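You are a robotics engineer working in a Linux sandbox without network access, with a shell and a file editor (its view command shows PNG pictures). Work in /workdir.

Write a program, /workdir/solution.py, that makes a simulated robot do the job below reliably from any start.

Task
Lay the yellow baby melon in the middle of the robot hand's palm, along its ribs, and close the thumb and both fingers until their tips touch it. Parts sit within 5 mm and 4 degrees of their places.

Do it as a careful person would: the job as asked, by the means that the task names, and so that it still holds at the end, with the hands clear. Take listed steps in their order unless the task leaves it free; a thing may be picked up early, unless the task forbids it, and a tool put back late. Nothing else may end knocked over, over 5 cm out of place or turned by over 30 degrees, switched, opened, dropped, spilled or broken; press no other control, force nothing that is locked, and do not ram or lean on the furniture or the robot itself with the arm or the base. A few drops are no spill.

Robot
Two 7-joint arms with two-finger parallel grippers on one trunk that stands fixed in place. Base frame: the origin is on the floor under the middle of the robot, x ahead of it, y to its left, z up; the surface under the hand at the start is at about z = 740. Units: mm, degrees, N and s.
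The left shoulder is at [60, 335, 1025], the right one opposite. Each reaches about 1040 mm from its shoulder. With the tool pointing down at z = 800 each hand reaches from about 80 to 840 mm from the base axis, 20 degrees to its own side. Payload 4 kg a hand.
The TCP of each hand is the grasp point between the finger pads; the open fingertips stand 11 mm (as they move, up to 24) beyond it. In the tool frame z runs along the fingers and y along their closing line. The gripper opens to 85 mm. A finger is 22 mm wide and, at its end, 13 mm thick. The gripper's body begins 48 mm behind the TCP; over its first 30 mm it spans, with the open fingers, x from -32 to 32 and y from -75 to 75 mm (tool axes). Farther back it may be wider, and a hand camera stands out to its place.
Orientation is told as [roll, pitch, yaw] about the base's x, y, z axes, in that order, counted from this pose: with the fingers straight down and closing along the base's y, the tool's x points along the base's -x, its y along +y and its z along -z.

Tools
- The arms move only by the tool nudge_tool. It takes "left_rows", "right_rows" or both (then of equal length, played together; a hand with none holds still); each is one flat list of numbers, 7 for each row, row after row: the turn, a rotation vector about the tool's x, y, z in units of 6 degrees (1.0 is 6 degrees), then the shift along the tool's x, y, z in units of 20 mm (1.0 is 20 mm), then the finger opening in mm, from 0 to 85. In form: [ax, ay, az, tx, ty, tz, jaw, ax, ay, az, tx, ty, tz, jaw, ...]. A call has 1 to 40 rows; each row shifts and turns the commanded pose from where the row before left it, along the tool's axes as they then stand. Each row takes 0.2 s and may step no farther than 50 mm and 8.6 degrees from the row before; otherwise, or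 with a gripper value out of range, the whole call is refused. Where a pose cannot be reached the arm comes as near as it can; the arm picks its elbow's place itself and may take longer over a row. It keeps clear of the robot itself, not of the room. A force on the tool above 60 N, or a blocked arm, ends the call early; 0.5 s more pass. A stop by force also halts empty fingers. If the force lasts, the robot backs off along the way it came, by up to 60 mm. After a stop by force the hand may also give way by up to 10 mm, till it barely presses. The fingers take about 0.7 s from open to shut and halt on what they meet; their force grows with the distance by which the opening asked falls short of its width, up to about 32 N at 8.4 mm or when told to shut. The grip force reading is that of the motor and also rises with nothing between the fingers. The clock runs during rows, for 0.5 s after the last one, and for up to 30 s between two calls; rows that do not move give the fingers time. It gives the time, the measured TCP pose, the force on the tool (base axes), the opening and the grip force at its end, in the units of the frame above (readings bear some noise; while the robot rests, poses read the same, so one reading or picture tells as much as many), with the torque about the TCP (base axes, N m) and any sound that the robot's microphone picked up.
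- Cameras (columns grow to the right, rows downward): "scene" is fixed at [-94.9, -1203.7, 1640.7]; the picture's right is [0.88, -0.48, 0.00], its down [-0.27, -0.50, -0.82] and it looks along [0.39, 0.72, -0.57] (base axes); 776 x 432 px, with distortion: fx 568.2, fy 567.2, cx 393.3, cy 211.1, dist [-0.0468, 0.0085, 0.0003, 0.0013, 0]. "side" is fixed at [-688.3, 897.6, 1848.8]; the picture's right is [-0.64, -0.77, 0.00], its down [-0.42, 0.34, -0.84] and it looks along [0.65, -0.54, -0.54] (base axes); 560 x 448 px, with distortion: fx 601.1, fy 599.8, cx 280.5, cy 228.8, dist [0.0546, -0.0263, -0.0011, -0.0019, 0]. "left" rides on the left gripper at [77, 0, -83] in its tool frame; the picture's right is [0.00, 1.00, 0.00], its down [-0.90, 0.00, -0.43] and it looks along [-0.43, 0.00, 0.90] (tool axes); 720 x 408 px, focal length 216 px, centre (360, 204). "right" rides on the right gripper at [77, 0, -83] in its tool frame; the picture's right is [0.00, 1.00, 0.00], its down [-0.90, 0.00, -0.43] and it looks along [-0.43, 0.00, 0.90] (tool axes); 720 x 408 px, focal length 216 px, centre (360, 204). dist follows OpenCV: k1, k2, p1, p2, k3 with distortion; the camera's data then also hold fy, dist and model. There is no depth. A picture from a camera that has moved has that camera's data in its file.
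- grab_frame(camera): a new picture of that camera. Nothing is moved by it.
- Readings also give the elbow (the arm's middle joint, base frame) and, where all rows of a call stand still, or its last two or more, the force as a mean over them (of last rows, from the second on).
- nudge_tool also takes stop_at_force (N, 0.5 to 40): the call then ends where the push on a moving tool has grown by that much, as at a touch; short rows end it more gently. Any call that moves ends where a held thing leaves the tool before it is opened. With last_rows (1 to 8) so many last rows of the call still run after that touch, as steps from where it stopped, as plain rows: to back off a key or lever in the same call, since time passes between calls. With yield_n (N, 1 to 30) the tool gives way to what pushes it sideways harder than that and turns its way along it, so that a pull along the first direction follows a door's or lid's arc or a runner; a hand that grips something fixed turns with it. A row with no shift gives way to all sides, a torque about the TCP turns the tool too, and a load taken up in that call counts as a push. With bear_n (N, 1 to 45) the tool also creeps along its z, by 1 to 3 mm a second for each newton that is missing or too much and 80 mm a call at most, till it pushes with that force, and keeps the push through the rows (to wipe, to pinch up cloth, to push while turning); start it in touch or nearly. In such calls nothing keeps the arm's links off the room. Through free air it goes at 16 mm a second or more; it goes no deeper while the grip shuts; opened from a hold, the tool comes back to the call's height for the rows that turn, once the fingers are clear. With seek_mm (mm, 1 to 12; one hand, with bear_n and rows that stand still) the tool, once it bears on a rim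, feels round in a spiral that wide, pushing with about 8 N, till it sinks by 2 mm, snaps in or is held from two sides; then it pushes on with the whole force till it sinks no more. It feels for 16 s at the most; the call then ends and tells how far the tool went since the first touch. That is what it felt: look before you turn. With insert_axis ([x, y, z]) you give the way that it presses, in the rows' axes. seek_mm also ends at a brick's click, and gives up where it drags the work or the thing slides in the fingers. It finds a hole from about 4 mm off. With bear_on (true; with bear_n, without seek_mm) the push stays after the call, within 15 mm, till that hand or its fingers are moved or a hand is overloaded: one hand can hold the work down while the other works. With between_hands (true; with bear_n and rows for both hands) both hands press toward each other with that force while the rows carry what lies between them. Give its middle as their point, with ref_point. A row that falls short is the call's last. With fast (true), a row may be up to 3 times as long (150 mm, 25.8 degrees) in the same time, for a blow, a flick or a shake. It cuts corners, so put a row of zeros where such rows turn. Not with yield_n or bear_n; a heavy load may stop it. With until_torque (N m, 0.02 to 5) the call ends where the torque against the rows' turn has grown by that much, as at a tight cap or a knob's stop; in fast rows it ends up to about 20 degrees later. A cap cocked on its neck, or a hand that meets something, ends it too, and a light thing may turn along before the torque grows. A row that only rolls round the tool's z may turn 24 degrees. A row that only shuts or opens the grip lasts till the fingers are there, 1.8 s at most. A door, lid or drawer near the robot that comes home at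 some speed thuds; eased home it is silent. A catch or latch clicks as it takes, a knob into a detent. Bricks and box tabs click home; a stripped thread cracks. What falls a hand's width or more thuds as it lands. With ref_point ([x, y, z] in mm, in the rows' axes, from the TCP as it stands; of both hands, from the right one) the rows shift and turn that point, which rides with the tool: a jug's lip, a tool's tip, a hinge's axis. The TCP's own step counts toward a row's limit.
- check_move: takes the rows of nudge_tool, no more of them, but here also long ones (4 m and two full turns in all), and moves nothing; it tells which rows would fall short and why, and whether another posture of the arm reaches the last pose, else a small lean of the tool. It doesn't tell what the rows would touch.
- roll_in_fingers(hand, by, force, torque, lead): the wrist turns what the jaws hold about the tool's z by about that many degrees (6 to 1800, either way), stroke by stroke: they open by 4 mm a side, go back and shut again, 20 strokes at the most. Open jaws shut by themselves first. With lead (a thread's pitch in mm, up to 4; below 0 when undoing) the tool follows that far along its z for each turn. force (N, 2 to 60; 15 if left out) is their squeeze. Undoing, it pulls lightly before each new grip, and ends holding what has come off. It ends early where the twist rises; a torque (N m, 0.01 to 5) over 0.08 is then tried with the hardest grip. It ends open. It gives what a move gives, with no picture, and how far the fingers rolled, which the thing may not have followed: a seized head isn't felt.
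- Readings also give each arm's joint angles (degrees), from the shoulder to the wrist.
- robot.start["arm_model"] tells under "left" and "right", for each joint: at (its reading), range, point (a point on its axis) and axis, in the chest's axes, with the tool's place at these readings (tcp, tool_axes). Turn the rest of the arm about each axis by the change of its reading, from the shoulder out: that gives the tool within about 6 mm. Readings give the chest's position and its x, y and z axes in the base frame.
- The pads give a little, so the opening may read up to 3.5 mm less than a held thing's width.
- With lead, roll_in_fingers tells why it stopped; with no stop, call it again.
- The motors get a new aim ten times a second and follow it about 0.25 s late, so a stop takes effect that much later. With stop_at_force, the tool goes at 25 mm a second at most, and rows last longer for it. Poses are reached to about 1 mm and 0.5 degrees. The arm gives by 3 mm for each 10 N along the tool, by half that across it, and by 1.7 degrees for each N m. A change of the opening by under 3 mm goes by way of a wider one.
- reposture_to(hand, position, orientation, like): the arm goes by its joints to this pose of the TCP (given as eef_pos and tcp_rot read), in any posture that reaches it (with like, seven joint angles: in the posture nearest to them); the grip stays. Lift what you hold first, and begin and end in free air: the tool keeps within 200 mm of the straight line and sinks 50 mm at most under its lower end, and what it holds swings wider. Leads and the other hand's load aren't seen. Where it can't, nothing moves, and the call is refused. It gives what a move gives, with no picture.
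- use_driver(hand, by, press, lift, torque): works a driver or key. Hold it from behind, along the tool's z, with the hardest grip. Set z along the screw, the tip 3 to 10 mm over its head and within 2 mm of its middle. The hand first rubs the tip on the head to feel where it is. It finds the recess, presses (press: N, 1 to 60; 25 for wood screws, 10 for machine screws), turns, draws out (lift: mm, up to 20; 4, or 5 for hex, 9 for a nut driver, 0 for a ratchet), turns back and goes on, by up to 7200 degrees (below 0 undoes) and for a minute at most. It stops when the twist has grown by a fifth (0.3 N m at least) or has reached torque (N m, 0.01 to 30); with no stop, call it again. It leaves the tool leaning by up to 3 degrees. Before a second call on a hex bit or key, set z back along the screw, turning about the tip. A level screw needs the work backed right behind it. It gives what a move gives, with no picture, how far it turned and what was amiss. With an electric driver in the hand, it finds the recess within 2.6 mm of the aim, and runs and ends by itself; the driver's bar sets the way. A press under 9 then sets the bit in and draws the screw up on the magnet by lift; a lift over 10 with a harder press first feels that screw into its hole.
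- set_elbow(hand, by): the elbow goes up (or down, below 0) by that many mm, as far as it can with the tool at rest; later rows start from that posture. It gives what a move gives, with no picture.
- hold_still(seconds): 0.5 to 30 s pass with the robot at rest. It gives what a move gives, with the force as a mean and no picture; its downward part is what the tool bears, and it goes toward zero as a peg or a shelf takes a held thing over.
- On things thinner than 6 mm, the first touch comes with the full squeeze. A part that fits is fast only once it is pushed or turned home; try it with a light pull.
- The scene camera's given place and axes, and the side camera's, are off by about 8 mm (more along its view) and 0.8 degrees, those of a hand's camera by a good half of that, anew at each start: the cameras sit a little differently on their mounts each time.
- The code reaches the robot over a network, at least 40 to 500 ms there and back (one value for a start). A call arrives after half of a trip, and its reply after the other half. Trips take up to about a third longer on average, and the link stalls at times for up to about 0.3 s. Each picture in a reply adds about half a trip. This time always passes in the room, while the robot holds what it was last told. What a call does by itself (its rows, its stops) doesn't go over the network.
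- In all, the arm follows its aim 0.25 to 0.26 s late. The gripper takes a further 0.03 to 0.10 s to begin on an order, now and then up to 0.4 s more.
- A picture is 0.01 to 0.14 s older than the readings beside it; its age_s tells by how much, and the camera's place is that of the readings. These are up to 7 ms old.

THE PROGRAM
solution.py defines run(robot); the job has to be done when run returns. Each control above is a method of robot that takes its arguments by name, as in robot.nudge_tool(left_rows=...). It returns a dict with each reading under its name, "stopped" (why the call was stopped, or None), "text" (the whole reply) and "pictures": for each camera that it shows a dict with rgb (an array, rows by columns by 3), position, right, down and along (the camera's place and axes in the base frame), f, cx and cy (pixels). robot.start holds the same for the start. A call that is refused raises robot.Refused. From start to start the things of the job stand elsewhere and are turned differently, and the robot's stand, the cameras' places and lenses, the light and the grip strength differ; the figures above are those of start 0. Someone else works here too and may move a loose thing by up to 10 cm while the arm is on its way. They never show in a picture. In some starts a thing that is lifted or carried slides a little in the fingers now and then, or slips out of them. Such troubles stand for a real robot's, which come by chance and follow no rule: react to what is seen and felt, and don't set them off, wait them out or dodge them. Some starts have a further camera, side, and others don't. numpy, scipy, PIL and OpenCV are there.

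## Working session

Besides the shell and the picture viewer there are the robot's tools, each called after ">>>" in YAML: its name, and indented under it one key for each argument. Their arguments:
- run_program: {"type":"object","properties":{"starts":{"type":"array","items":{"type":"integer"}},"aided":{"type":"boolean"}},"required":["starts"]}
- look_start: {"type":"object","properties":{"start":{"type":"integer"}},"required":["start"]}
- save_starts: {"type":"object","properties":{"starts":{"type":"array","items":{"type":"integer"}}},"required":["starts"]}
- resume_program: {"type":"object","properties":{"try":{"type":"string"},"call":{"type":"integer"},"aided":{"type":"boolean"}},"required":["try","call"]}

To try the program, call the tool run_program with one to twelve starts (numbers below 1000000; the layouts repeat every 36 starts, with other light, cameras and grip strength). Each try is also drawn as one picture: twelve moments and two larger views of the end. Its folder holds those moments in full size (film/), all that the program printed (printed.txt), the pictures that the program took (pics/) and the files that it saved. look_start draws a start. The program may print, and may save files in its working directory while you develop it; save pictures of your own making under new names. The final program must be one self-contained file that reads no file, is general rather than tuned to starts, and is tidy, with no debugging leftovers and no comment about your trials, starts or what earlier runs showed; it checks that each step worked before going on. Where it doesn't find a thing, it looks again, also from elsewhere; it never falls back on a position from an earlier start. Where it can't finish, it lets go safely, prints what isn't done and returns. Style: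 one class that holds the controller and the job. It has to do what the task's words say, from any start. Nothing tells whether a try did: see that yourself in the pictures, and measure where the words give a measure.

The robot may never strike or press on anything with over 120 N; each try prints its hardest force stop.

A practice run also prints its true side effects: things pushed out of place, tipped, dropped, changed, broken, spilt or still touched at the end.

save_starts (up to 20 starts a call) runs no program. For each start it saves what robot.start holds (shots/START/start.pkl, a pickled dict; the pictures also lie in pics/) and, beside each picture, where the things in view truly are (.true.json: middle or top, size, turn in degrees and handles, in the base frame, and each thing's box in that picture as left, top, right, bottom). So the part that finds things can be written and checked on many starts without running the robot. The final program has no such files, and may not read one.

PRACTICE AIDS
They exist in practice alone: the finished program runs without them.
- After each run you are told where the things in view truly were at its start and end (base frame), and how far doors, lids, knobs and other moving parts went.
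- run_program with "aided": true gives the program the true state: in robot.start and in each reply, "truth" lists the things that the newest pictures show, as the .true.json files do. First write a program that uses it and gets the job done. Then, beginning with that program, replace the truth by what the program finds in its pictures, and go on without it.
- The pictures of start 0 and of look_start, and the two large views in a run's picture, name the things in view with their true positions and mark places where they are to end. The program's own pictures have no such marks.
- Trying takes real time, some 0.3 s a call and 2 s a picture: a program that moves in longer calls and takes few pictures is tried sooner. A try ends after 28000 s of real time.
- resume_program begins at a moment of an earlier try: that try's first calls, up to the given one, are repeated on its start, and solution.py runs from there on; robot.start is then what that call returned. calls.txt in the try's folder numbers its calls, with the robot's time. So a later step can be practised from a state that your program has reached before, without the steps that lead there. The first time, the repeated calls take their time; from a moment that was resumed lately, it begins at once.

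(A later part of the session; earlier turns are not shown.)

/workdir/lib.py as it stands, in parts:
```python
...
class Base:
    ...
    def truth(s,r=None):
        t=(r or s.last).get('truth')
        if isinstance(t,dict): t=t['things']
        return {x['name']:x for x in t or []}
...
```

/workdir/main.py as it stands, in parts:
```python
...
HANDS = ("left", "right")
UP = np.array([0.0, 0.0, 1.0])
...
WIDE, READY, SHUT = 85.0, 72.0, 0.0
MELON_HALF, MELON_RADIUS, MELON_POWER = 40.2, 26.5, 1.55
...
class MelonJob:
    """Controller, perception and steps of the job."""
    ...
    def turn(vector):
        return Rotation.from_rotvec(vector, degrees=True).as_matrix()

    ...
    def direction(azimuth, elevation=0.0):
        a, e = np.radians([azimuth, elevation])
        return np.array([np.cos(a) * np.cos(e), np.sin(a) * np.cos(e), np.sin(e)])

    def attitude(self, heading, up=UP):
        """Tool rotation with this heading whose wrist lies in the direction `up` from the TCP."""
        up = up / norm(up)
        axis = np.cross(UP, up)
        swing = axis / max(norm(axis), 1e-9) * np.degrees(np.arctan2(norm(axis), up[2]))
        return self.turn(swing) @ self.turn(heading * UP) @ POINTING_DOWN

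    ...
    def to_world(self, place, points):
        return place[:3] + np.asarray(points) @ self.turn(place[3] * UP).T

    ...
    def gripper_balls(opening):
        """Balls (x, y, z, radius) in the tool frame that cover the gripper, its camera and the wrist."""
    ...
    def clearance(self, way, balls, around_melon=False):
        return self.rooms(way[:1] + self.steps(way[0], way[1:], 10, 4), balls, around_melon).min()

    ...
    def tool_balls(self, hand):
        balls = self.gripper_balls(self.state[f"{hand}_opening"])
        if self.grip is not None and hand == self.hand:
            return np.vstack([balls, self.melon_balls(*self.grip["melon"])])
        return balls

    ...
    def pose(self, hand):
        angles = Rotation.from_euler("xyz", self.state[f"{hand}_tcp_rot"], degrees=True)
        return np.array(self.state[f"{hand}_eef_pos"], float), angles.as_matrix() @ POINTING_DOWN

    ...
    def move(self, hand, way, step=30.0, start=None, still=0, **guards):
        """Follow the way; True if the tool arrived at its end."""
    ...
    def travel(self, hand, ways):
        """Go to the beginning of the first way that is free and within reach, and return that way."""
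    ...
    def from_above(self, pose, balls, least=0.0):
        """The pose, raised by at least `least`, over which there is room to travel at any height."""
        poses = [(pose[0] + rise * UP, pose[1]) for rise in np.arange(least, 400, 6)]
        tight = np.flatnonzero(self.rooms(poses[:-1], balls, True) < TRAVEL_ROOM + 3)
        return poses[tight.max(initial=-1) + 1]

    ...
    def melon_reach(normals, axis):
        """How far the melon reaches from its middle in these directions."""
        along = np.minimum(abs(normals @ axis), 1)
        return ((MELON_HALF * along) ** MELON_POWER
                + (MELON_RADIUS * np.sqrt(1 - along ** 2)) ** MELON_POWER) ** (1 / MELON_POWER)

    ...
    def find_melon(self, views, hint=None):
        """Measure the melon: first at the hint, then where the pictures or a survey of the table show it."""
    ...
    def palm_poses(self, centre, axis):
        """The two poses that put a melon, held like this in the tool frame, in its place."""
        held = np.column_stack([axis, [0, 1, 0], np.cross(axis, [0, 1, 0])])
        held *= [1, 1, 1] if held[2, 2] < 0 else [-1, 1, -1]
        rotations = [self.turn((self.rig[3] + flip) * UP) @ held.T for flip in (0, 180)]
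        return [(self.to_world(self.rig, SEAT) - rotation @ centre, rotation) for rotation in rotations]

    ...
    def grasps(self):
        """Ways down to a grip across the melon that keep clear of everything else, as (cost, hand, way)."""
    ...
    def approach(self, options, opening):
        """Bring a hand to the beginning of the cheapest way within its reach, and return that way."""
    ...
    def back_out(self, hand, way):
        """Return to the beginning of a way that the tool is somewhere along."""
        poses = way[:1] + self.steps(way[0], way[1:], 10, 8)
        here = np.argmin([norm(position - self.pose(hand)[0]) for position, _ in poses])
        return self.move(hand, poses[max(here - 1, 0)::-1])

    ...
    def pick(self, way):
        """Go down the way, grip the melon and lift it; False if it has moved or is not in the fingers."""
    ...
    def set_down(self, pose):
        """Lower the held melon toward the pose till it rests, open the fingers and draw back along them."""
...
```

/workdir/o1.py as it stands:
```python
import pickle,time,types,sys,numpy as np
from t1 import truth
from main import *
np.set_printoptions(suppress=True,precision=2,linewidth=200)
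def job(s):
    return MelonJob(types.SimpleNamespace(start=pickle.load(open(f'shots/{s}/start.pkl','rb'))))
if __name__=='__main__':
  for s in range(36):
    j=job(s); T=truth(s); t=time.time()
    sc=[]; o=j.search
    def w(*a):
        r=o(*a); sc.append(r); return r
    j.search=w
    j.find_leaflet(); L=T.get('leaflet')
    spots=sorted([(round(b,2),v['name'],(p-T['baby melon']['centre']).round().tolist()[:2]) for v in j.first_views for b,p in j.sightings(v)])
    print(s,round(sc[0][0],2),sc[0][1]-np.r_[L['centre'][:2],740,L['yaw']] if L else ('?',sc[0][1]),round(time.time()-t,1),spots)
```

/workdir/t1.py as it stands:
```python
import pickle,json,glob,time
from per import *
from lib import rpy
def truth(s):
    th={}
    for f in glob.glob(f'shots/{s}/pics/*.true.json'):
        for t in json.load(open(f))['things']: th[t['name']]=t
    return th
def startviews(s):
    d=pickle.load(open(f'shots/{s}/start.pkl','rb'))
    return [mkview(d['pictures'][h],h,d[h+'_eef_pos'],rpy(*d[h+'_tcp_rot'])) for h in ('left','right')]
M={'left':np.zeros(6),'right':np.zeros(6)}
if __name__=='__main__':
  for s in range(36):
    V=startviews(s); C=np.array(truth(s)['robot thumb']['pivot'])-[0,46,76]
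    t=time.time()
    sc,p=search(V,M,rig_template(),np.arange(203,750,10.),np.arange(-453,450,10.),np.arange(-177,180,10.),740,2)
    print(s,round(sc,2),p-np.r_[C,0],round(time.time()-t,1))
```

```bash
cd /workdir; python - <<'E'
from o1 import *
for s in range(36):
    T=truth(s); r=np.array(T['robot thumb']['pivot'])-[0,46,76]; m=T['baby melon']; R=T.get('melon rest')
    print(s,R and (np.array(R['centre'])-r, R['yaw'], R['size']), R and np.array(m['centre'])-R['centre'])
E
cut -c1-220 runs/014_start68/log.txt | sed -n 14,75p
```

```text
0 (array([-30., 250.,   4.]), -90.0, [100.0, 72.0, 9.0]) [115. 128.  23.]
1 (array([-30., 250.,   4.]), -90.0, [100.0, 72.0, 9.0]) [145. -77.  23.]
2 (array([-30., 250.,   4.]), -90.0, [100.0, 72.0, 9.0]) [-89. -74.  23.]
3 (array([-30., 250.,   4.]), -90.0, [100.0, 72.0, 9.0]) [99. 55. 23.]
4 (array([-30., 250.,   4.]), -90.0, [100.0, 72.0, 9.0]) [-94. -68.  23.]
5 (array([-30., 250.,   4.]), -90.0, [100.0, 72.0, 9.0]) [-66. -50.  23.]
6 (array([-30., 250.,   4.]), -90.0, [100.0, 72.0, 9.0]) [ -50. -104.   23.]
7 (array([-30., 250.,   4.]), -90.0, [100.0, 72.0, 9.0]) [-89.  26.  23.]
8 (array([-30., 250.,   4.]), -90.0, [100.0, 72.0, 9.0]) [-71. -73.  23.]
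9 (array([-30., 250.,   4.]), -90.0, [100.0, 72.0, 9.0]) [116. -32.  23.]
10 (array([-30., 250.,   4.]), -90.0, [100.0, 72.0, 9.0]) [144. -92.  23.]
11 (array([-30., 250.,   4.]), -90.0, [100.0, 72.0, 9.0]) [124. -54.  23.]
12 (array([-30., 250.,   4.]), -90.0, [100.0, 72.0, 9.0]) [149. -99.  23.]
13 (array([-30., 250.,   4.]), -90.0, [100.0, 72.0, 9.0]) [  41. -106.   23.]
14 (array([-30., 250.,   4.]), -90.0, [100.0, 72.0, 9.0]) [107. -16.  23.]
15 (array([-30., 250.,   4.]), -90.0, [100.0, 72.0, 9.0]) [-84.  46.  23.]
16 (array([-30., 250.,   4.]), -90.0, [100.0, 72.0, 9.0]) [115. -46.  23.]
17 (array([-59., 242.,   4.]), -63.0, [100.0, 72.0, 9.0]) [126.  96.  23.]
18 (array([-30., 250.,   4.]), -90.0, [100.0, 72.0, 9.0]) [-54. -95.  23.]
19 (array([-30., 250.,   4.]), -90.0, [100.0, 72.0, 9.0]) [  -8. -112.   23.]
20 (array([-30., 250.,   4.]), -90.0, [100.0, 72.0, 9.0]) [114.  90.  23.]
21 (array([-30., 250.,   4.]), -90.0, [100.0, 72.0, 9.0]) [-66.  34.  23.]
22 (array([-30., 250.,   4.]), -90.0, [100.0, 72.0, 9.0]) [90. 94. 23.]
23 (array([-30., 250.,   4.]), -90.0, [100.0, 72.0, 9.0]) [ 18. 130.  23.]
24 (array([-54., 165.,   4.]), -87.0, [100.0, 72.0, 9.0]) [152. -24.  22.]
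25 (array([-30., 250.,   4.]), -90.0, [100.0, 72.0, 9.0]) [-55. -63.  23.]
26 (array([-30., 250.,   4.]), -90.0, [100.0, 72.0, 9.0]) [-60.  44.  23.]
27 (array([-30., 250.,   4.]), -90.0, [100.0, 72.0, 9.0]) [-81.  13.  23.]
28 (array([-30., 250.,   4.]), -90.0, [100.0, 72.0, 9.0]) [-90.  82.  23.]
29 (array([-30., 250.,   4.]), -90.0, [100.0, 72.0, 9.0]) [126. -61.  23.]
30 (array([-30., 250.,   4.]), -90.0, [100.0, 72.0, 9.0]) [ -34. -116.   23.]
31 (array([-30., 250.,   4.]), -90.0, [100.0, 72.0, 9.0]) [96. 76. 23.]
32 (array([-95., 152.,   4.]), -88.0, [100.0, 72.0, 9.0]) [102.  78.  22.]
33 (array([-30., 250.,   4.]), -90.0, [100.0, 72.0, 9.0]) [161.  15.  23.]
34 (array([-30., 250.,   4.]), -90.0, [100.0, 72.0, 9.0]) [189. -91.  23.]
35 (array([ 97., 202.,   4.]), -78.0, [100.0, 72.0, 9.0]) [105. -47.  22.]
fit_rig -> (array([418.7, -70.8, 740.2,   0. ]), array([ 0.1, -0. , -0. , -2.8, -2.3,  0.6]), np.float64(1.0))
     check every row is in reach
     15 t 46.6 l 9 [413.6, 201.3, 912.1] [11.3, -11.4, -122.0] F [0.1, 0.2, -0.1] o 85.3 j [0, 16, -9, 119, -19, 41, -54] e 1427   ([427.0, 160.0, 766.0], 148.0, 136, [-0.0, -0.0, -0.0])
     pic 4 ([427.0, 160.0, 766.0], 148.0, 136, [-0.0, -0.0, -0.0])
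     check every row is in reach
     18 t 50.9 l 14 [356.4, 193.6, 939.3] [-0.1, 24.2, 154.7] F [-0.8, -0.4, 0.1] o 85.3 j [1, -3, -22, 138, -5, 21, 7] e 1443   ([427.0, 160.0, 766.0], 148.0, 136, [-0.0, -0.0, -0.0])
     pic 5 ([427.0, 160.0, 766.0], 148.0, 136, [-0.0, -0.0, -0.0])
     check every row is in reach
     21 t 55.1 l 14 [387.6, 143.0, 910.1] [-11.1, -11.1, 70.1] F [0.3, 0.2, -0.4] o 85.3 j [14, 19, -35, 118, 37, 46, 39] e 1419   ([427.0, 160.0, 766.0], 148.0, 136, [-0.0, -0.0, -0.0])
     pic 6 ([427.0, 160.0, 766.0], 148.0, 136, [-0.0, -0.0, -0.0])
fit_melon -> (array([425.5, 159.7, 765.6]), -31.7, 0.0)
measure_melon -> (True, (array([425.5, 159.7, 765.6]), -31.7, 0.0), array([  6.8, 230.5,  25.4]), [0.0, 0.0, 0.0])
     23 t 59.5 l 4 [387.6, 143.2, 910.1] [-11.1, -11.1, 70.2] F [-0.3, -0.2, 0.3] o 72.5 j [14, 19, -35, 118, 37, 46, 39] e 1419   ([427.0, 160.0, 766.0], 148.0, 136, [-0.0, -0.0, -0.0])
     check every row is in reach
     25 t 63.4 l 14 [425.6, 159.3, 861.1] [0.1, 0.0, 148.6] F [-0.7, 0.3, 0.1] o 72.5 j [11, 28, -19, 110, 13, 44, -6] e 1395   ([427.0, 160.0, 766.0], 148.0, 136, [-0.0, -0.0, -0.0])
     26 t 64.5 l 2 [424.7, 159.7, 860.4] [0.0, 0.0, 148.5] F [0.1, -0.2, -0.3] o 72.5 j [11, 28, -19, 110, 13, 44, -6] e 1397   ([427.0, 160.0, 766.0], 148.0, 136, [-0.0, -0.0, -0.0])
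     pic 7 ([427.0, 160.0, 766.0], 148.0, 136, [-0.0, -0.0, -0.0])
still_there -> True
     28 t 69.5 l 19 [426.1, 160.1, 770.9] [0.0, -0.1, 148.0] F [-0.1, 0.7, -0.1] o 72.5 j [15, 39, -14, 114, 18, 29, -10] e 1356   ([427.0, 160.0, 766.0], 148.0, 136, [-0.0, -0.0, -0.0])
     pic 8 ([427.0, 160.0, 766.0], 148.0, 136, [-0.0, -0.0, -0.0])
still_there -> True
     30 t 72.0 l 4 [426.3, 160.2, 771.4] [0.0, 0.0, 148.0] F [-0.5, 0.1, 0.0] o 53.5 j [15, 39, -14, 114, 18, 29, -10] e 1356   ([427.0, 160.0, 766.0], 148.0, 135, [-0.0, -0.0, -0.0])
     31 t 73.6 l 4 [424.8, 160.5, 800.6] [0.0, 0.1, 148.5] F [-0.1, 0.2, -1.5] o 53.5 j [14, 35, -16, 114, 16, 34, -9] e 1370   ([425.0, 160.0, 796.0], 149.0, 135, [-0.0, -0.0, -0.0])
pick -> True
lay
     check every row is in reach
     33 t 79.5 l 23 [418.0, -72.3, 879.1] [-0.2, -0.1, 179.6] F [-0.2, 0.0, -1.9] o 53.5 j [42, 40, -11, 81, 8, 60, -54] e 1345   ([422.0, -72.0, 870.0], 180.0, 137, [-0.0, -0.0, -0.0])
     34 t 80.4 l 1 [418.2, -69.6, 881.1] [-0.2, -0.1, -179.9] F [0.9, 0.5, -1.7] o 53.5 j [42, 40, -11, 81, 8, 60, -55] e 1349   ([422.0, -70.0, 872.0], -180.0, 137, [-0.0, -0.0, -0.0])
     35 t 81.7 l 2 [420.1, -71.3, 878.4] [0.5, 0.0, -179.9] F [-1.1, -0.4, -1.6] o 53.5 j [41, 40, -11, 81, 8, 59, -54] e 1345   ([424.0, -71.0, 869.0], -180.0, 137, [-0.0, -0.0, -0.0])
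     36 t 87.0 l 32 [420.7, -71.3, 859.7] [-0.3, -0.2, -180.0] F [-0.2, -0.1, 0.5] o 53.5 j [42, 42, -11, 81, 9, 58, -55] e 1342 stopped in row 23 (left hand): the force on the tool changed  ([425.0, -71.0, 850.0], -180.
     37 t 88.6 l 14 [419.9, -71.3, 859.5] [-0.2, 0.0, -179.9] F [0.0, 0.9, 0.2] o 53.5 j [42, 42, -11, 82, 9, 57, -55] e 1339 stopped in row 4 (left hand): the force on the tool changed   ([424.0, -71.0, 850.0], -180.0, 
     38 t 90.4 l 4 [419.9, -71.3, 859.5] [-0.2, 0.0, -179.9] F [-0.4, 0.1, 0.5] o 72.5 j [42, 42, -11, 82, 9, 57, -55] e 1339   ([424.0, -71.0, 850.0], -180.0, 136, [-0.0, -0.0, -0.0])
     39 t 93.1 l 10 [419.7, -71.5, 951.1] [-0.2, 0.0, -179.9] F [0.4, 0.6, -0.6] o 72.5 j [42, 36, -11, 74, 7, 71, -53] e 1365   ([424.0, -71.0, 850.0], -180.0, 136, [-0.0, -0.0, -0.0])
lay -> [418.7 -70.8 851.2]
     40 t 94.9 l 4 [419.6, -71.4, 950.9] [-0.2, 0.0, -179.9] F [0.6, 0.7, 0.1] o 85.4 j [42, 36, -11, 74, 7, 71, -54] e 1365   ([424.0, -71.0, 850.0], -180.0, 136, [-0.0, -0.0, -0.0])
     check every row is in reach
     42 t 97.3 l 7 [426.6, -30.9, 995.5] [11.5, -11.6, -144.6] F [0.0, -0.1, -0.8] o 85.4 j [30, 25, -9, 86, -12, 62, -69] e 1404   ([424.0, -71.0, 850.0], -180.0, 136, [-0.0, -0.0, -0.0])
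     pic 9 ([424.0, -71.0, 850.0], -180.0, 136, [-0.0, -0.0, -0.0])
     check every row is in reach
     45 t 101.6 l 14 [377.6, -23.9, 986.9] [-0.1, 24.3, 131.3] F [0.2, -0.2, -0.5] o 85.4 j [28, 13, -24, 110, 11, 34, -9] e 1434   ([424.0, -71.0, 850.0], -180.0, 136, [-0.0, -0.0, -0.0])
     pic 10 ([424.0, -71.0, 850.0], -180.0, 136, [-0.0, -0.0, -0.0])
     check every row is in reach
     48 t 105.8 l 14 [378.3, -71.6, 995.2] [-11.1, -11.4, 47.8] F [-0.3, -0.6, -0.1] o 85.4 j [37, 29, -36, 86, 34, 68, 52] e 1395   ([424.0, -71.0, 850.0], -180.0, 136, [-0.0, -0.0, -0.0])
     pic 11 ([424.0, -71.0, 850.0], -180.0, 136, [-0.0, -0.0, -0.0])
fit_melon -> (array([422.7, -70.9, 849.2]), 0.1, 0.0)
measure_melon -> (True, (array([422.7, -70.9, 849.2]), 0.1, 0.0), array([  4. ,  -0.1, 109. ]), [0.0, 0.0, 0.0])
     50 t 110.1 l 4 [378.3, -71.5, 995.4] [-11.1, -11.4, 47.9] F [0.6, -0.6, 0.5] o 72.7 j [37, 29, -36, 86, 34, 68, 52] e 1396   ([424.0, -71.0, 850.0], -180.0, 136, [-0.0, -0.0, -0.0])
     check every row is in reach
     52 t 115.1 l 20 [422.2, -71.1, 942.3] [-0.1, 0.2, -179.9] F [-0.3, 0.4, -0.3] o 72.7 j [43, 36, -9, 75, 6, 69, -52] e 1365   ([424.0, -71.0, 850.0], -180.0, 136, [-0.0, -0.0, -0.0])
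     53 t 116.3 l 2 [423.3, -71.6, 942.4] [0.2, -0.2, 180.0] F [0.2, -0.3, -0.6] o 72.7 j [42, 37, -9, 75, 5, 69, -52] e 1364   ([424.0, -71.0, 850.0], -180.0, 136, [-0.0, -0.0, -0.0])
     pic 12 ([424.0, -71.0, 850.0], -180.0, 136, [-0.0, -0.0, -0.0])
still_there -> True
     55 t 121.3 l 19 [421.9, -70.2, 851.1] [-0.2, 0.2, 180.0] F [0.3, 0.3, -0.1] o 72.7 j [43, 42, -8, 82, 7, 56, -53] e 1337   ([424.0, -71.0, 850.0], -180.0, 136, [-0.0, -0.0, -0.0])
     pic 13 ([424.0, -71.0, 850.0], -180.0, 136, [-0.0, -0.0, -0.0])
still_there -> True
     57 t 123.7 l 4 [421.9, -70.3, 851.5] [-0.1, 0.2, 180.0] F [0.0, 0.9, -0.4] o 53.1 j [43, 42, -8, 82, 7, 56, -53] e 1337   ([424.0, -70.0, 850.0], -180.0, 136, [-0.0, -0.0, -0.0])
     58 t 125.2 l 3 [422.6, -72.4, 874.9] [0.2, -0.2, 180.0] F [0.5, 0.4, -1.9] o 53.1 j [43, 41, -8, 80, 6, 59, -52] e 1344   ([424.0, -72.0, 874.0], -180.0, 136, [-0.0, -0.0, -0.0])
pick -> True
lay
     check every row is in reach
     60 t 127.0 l 4 [418.2, -69.9, 878.0] [-0.2, 0.1, -180.0] F [0.6, 0.7, -1.0] o 53.1 j [44, 40, -8, 81, 6, 59, -53] e 1349   ([420.0, -70.0, 877.0], -180.0, 136, [-0.0, -0.0, -0.0])
     61 t 128.0 l 1 [417.0, -70.4, 877.2] [0.0, 0.5, 180.0] F [0.7, 0.1, -1.0] o 53.1 j [44, 40, -8, 82, 6, 58, -53] e 1348   ([419.0, -71.0, 876.0], -180.0, 136, [-0.0, -0.0, -0.0])
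```

View /workdir/runs/014_start68/film.png

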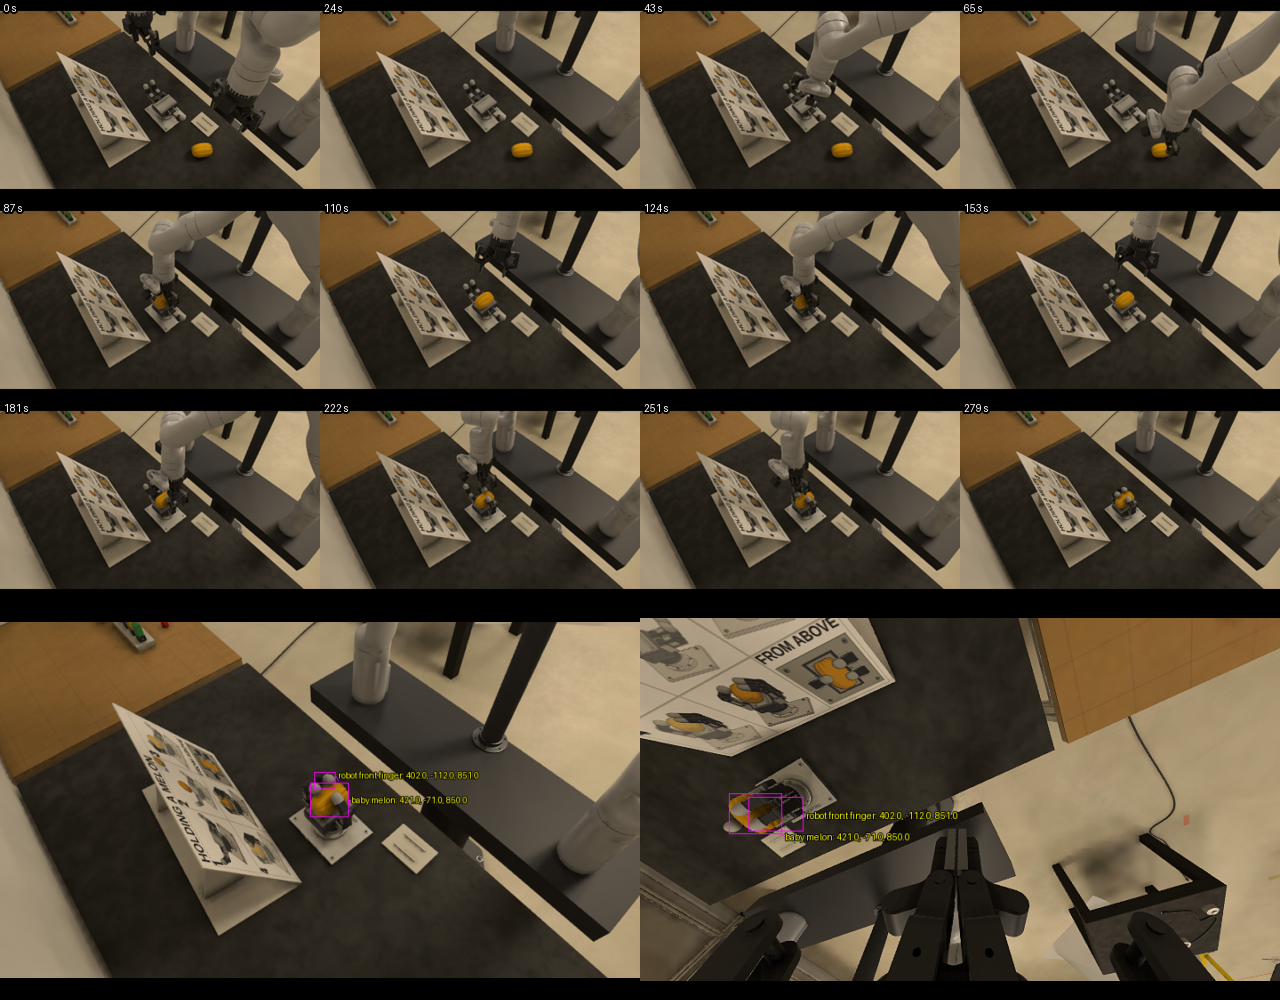

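```bash
cd /workdir; cat > scen.py <<'E'

SCEN = {  # layout melon xy -> (start spot in rig frame, yaw, push azimuth, push length)
    (455, 258): ((140, 0), 90, 180, 52),
    (485, 103): ((0, 195), 0, 270, 92),
    (439, 185): ((-140, 5), 90, 0, 52),
    (556, 148): ((0, -195), 0, 90, 92),
    (514, 126): ((45, 195), 150, 270, 85),
    (553, 270): ((145, -60), 60, 180, 52),
}
_seat = MelonJob.seat_melon
def seat(self):
    T = {t["name"]: t for t in self.robot.start["truth"]} if not isinstance(self.robot.start["truth"], dict) else {t["name"]: t for t in self.robot.start["truth"]["things"]}
    c = np.array(T["baby melon"]["centre"][:2])
    (x, y), yaw, az, L = SCEN[min(SCEN, key=lambda k: norm(c - k))]
    self.find_melon(self.first_views)
    while not self.pick(self.approach(self.grasps(), READY)):
        self.grip = None; spot = self.melon[0] if self.melon else self.pose(self.hand)[0]; self.melon = None; self.find_melon([], spot)
    centre, axis = self.grip["melon"]
    spot = self.to_world(self.rig, [x, y, MELON_RADIUS])
    rots = [self.turn(yaw * UP) @ r for _, r in self.palm_poses(centre, axis)]
    goals = [(spot - r @ centre, r) for r in rots]
    balls = self.tool_balls(self.hand)
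    way = self.travel(self.hand, [[self.from_above(g, balls, 24), g] for g in goals])
    self.set_down(way[-1])
    self.melon = (spot, self.direction(yaw))
    push = self.direction(az); balls = self.gripper_balls(SHUT)
    behind = spot - (self.melon_reach(push, self.melon[1]) + 24) * push
    opts = []
    for swing, lean, heading in product((0, -30, 30, 60, -60), (10, 35, 50), range(0, 360, 90)):
        up = self.direction(az + 180 + swing, 90 - lean)
        way = [(behind + o, self.attitude(az + heading, up)) for o in (84 * up, 14 * up, 14 * up + (L + 12) * push)]
        if self.clearance(way, balls) > 4:
            way.insert(0, self.from_above(way[0], balls)); opts += [(lean / 10 + abs(swing) / 30, h, way) for h in HANDS]
    way = self.approach(opts, SHUT)
    self.move(self.hand, way[1:], step=3, stop_at_force=3); self.back_out(self.hand, way)
    print("SETUP DONE", self.robot.n, self.state["time"])
    self.melon = None
    _seat(self)
    raise RuntimeError("seated, test over")
MelonJob.seat_melon = seat
E
cat main.py dev.py scen.py > solution.py
```

```text
(no output)
```

>>> run_program:
  starts: [0,1,3,9,11,20]
  aided: true

```text
start 0: the program ran to its end; ended at 237 s after 107 calls; force stops 0; side effects: none; picture: runs/015_start0/film.png
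truly, at the start (base frame, mm): baby melon middle [455.0, 258.0, 767.0], turned -44.0 degrees; robot back finger middle [387.0, -200.0, 826.0], turned to -0.0 degrees (shut 0.0, open 96.0); robot thumb middle [370.0, -40.0, 826.0], turned to -0.0 degrees (shut 0.0, open 96.0); robot front finger middle [352.0, -200.0, 826.0], turned to -0.0 degrees (shut 0.0, open 96.0); melon rest middle [340.0, 130.0, 744.0], turned -90.0 degrees
truly, at the end (base frame, mm): baby melon middle [370.0, -121.0, 851.0], turned 0.0 degrees; robot front finger middle [352.0, -200.0, 826.0], turned to -0.0 degrees (shut 0.0, open 96.0); robot back finger middle [387.0, -200.0, 826.0], turned to -0.0 degrees (shut 0.0, open 96.0); leaflet middle [673.0, -474.0, 873.0], turned -91.0 degrees
truly, parts that move: robot back finger turns from 0 (shut) to 96 (open) degrees: -0 at the start, -0 to -0 on the way, -0 at the end; robot thumb turns from 0 (shut) to 96 (open) degrees: -0 at the start, -0 to -0 on the way, -0 at the end; robot front finger turns from 0 (shut) to 96 (open) degrees: -0 at the start, -0 to -0 on the way, -0 at the end
SETUP DONE 44 112.2
Stopped: seated, test over. Not done: lay the melon in the palm, close the thumb, close the front finger, close the back finger.
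t 236.5 calls 107 pics 22

start 1: the program ran to its end; ended at 235 s after 108 calls; force stops 0; side effects: none; picture: runs/015_start1/film.png
truly, at the start (base frame, mm): baby melon middle [485.0, 103.0, 767.0], turned -32.0 degrees; robot back finger middle [387.0, -150.0, 826.0], turned to -0.0 degrees (shut 0.0, open 96.0); robot front finger middle [352.0, -150.0, 826.0], turned to -0.0 degrees (shut 0.0, open 96.0); robot thumb middle [370.0, 10.0, 826.0], turned to -0.0 degrees (shut 0.0, open 96.0); leaflet middle [723.0, -355.0, 873.0], turned -89.0 degrees; melon rest middle [340.0, 180.0, 744.0], turned -90.0 degrees
truly, at the end (base frame, mm): baby melon middle [368.0, -69.0, 850.0], turned 0.0 degrees; robot front finger middle [352.0, -150.0, 826.0], turned to -0.0 degrees (shut 0.0, open 96.0); robot back finger middle [387.0, -150.0, 826.0], turned to -0.0 degrees (shut 0.0, open 96.0)
truly, parts that move: robot back finger turns from 0 (shut) to 96 (open) degrees: -0 at the start, -0 to -0 on the way, -0 at the end; robot front finger turns from 0 (shut) to 96 (open) degrees: -0 at the start, -0 to -0 on the way, -0 at the end; robot thumb turns from 0 (shut) to 96 (open) degrees: -0 at the start, -0 to -0 on the way, -0 at the end
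SETUP DONE 45 112.6
Stopped: seated, test over. Not done: lay the melon in the palm, close the thumb, close the front finger, close the back finger.
t 234.7 calls 108 pics 22

start 3: the program ran to its end; ended at 296 s after 157 calls; force stops 0; side effects: none; picture: runs/015_start3/film.png
truly, at the start (base frame, mm): baby melon middle [439.0, 185.0, 767.0], turned 69.0 degrees; robot back finger middle [387.0, -200.0, 826.0], turned to -0.0 degrees (shut 0.0, open 96.0); robot front finger middle [352.0, -200.0, 826.0], turned to -0.0 degrees (shut 0.0, open 96.0); robot thumb middle [370.0, -40.0, 826.0], turned to -0.0 degrees (shut 0.0, open 96.0); melon rest middle [340.0, 130.0, 744.0], turned -90.0 degrees; leaflet middle [650.0, -273.0, 873.0], turned -70.0 degrees
truly, at the end (base frame, mm): baby melon middle [370.0, -121.0, 850.0], turned -179.0 degrees; robot front finger middle [352.0, -200.0, 826.0], turned to -0.0 degrees (shut 0.0, open 96.0); robot back finger middle [387.0, -200.0, 826.0], turned to -0.0 degrees (shut 0.0, open 96.0)
truly, parts that move: robot back finger turns from 0 (shut) to 96 (open) degrees: -0 at the start, -0 to -0 on the way, -0 at the end; robot front finger turns from 0 (shut) to 96 (open) degrees: -0 at the start, -0 to -0 on the way, -0 at the end; robot thumb turns from 0 (shut) to 96 (open) degrees: -0 at the start, -0 to -0 on the way, -0 at the end
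SETUP DONE 72 143.7
Stopped: seated, test over. Not done: lay the melon in the palm, close the thumb, close the front finger, close the back finger.
t 295.9 calls 157 pics 35

start 9: the program ran to its end; ended at 68 s after 31 calls; force stops 0; side effects: rig melon is still touched; picture: runs/015_start9/film.png
truly, at the start (base frame, mm): baby melon middle [556.0, 148.0, 767.0], turned 44.0 degrees; robot front finger middle [452.0, -150.0, 826.0], turned to -0.0 degrees (shut 0.0, open 96.0); robot back finger middle [487.0, -150.0, 826.0], turned to -0.0 degrees (shut 0.0, open 96.0); robot thumb middle [470.0, 10.0, 826.0], turned to -0.0 degrees (shut 0.0, open 96.0); melon rest middle [440.0, 180.0, 744.0], turned -90.0 degrees
truly, at the end (base frame, mm): baby melon middle [557.0, 146.0, 792.0], turned 44.0 degrees; melon rest middle [440.0, 180.0, 744.0], turned -90.0 degrees; robot thumb middle [470.0, 10.0, 826.0], turned to -0.0 degrees (shut 0.0, open 96.0); robot back finger middle [487.0, -150.0, 826.0], turned to -0.0 degrees (shut 0.0, open 96.0); robot front finger middle [452.0, -150.0, 826.0], turned to -0.0 degrees (shut 0.0, open 96.0)
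truly, parts that move: robot front finger turns from 0 (shut) to 96 (open) degrees: -0 at the start, -0 to -0 on the way, -0 at the end; robot back finger turns from 0 (shut) to 96 (open) degrees: -0 at the start, -0 to -0 on the way, -0 at the end; robot thumb turns from 0 (shut) to 96 (open) degrees: -0 at the start, -0 to -0 on the way, -0 at the end
Traceback (most recent call last):
  File "solution.py", line 989, in run
    try: job.run()
         ~~~~~~~^^
  File "solution.py", line 920, in run
    self.seat_melon()
    ~~~~~~~~~~~~~~~^^
  File "solution.py", line 1016, in seat
    self.set_down(way[-1])
                  ~~~^^^^
TypeError: 'NoneType' object is not subscriptable
t 67.5 calls 31 pics 8

start 11: the program ran to its end; ended at 235 s after 103 calls; force stops 0; side effects: none; picture: runs/015_start11/film.png
truly, at the start (base frame, mm): baby melon middle [514.0, 126.0, 767.0], turned 65.0 degrees; robot back finger middle [437.0, -150.0, 826.0], turned to -0.0 degrees (shut 0.0, open 96.0); robot front finger middle [402.0, -150.0, 826.0], turned to -0.0 degrees (shut 0.0, open 96.0); robot thumb middle [420.0, 10.0, 826.0], turned to -0.0 degrees (shut 0.0, open 96.0); melon rest middle [390.0, 180.0, 744.0], turned -90.0 degrees
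truly, at the end (base frame, mm): baby melon middle [418.0, -71.0, 851.0], turned 0.0 degrees; robot front finger middle [402.0, -150.0, 826.0], turned to -0.0 degrees (shut 0.0, open 96.0); robot back finger middle [437.0, -150.0, 826.0], turned to -0.0 degrees (shut 0.0, open 96.0)
truly, parts that move: robot back finger turns from 0 (shut) to 96 (open) degrees: -0 at the start, -0 to -0 on the way, -0 at the end; robot front finger turns from 0 (shut) to 96 (open) degrees: -0 at the start, -0 to -0 on the way, -0 at the end; robot thumb turns from 0 (shut) to 96 (open) degrees: -0 at the start, -0 to -0 on the way, -0 at the end
SETUP DONE 44 123.7
Stopped: seated, test over. Not done: lay the melon in the palm, close the thumb, close the front finger, close the back finger.
t 234.7 calls 103 pics 22

start 20: the program ran to its end; ended at 103 s after 56 calls; force stops 0; side effects: rig melon is still touched; picture: runs/015_start20/film.png
truly, at the start (base frame, mm): baby melon middle [554.0, 270.0, 767.0], turned 1.0 degrees; robot front finger middle [452.0, -150.0, 826.0], turned to -0.0 degrees (shut 0.0, open 96.0); robot back finger middle [487.0, -150.0, 826.0], turned to -0.0 degrees (shut 0.0, open 96.0); robot thumb middle [470.0, 10.0, 826.0], turned to -0.0 degrees (shut 0.0, open 96.0); melon rest middle [440.0, 180.0, 744.0], turned -90.0 degrees
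truly, at the end (base frame, mm): baby melon middle [649.0, 271.0, 796.0], turned -2.0 degrees; melon rest middle [440.0, 180.0, 744.0], turned -90.0 degrees; robot thumb middle [470.0, 10.0, 826.0], turned to -0.0 degrees (shut 0.0, open 96.0); robot front finger middle [452.0, -150.0, 826.0], turned to -0.0 degrees (shut 0.0, open 96.0); robot back finger middle [487.0, -150.0, 826.0], turned to -0.0 degrees (shut 0.0, open 96.0)
truly, parts that move: robot front finger turns from 0 (shut) to 96 (open) degrees: -0 at the start, -0 to -0 on the way, -0 at the end; robot back finger turns from 0 (shut) to 96 (open) degrees: -0 at the start, -0 to -0 on the way, -0 at the end; robot thumb turns from 0 (shut) to 96 (open) degrees: -0 at the start, -0 to -0 on the way, -0 at the end
Traceback (most recent call last):
  File "solution.py", line 989, in run
    try: job.run()
         ~~~~~~~^^
  File "solution.py", line 920, in run
    self.seat_melon()
    ~~~~~~~~~~~~~~~^^
  File "solution.py", line 1016, in seat
    self.set_down(way[-1])
                  ~~~^^^^
TypeError: 'NoneType' object is not subscriptable
t 103.2 calls 56 pics 15
```

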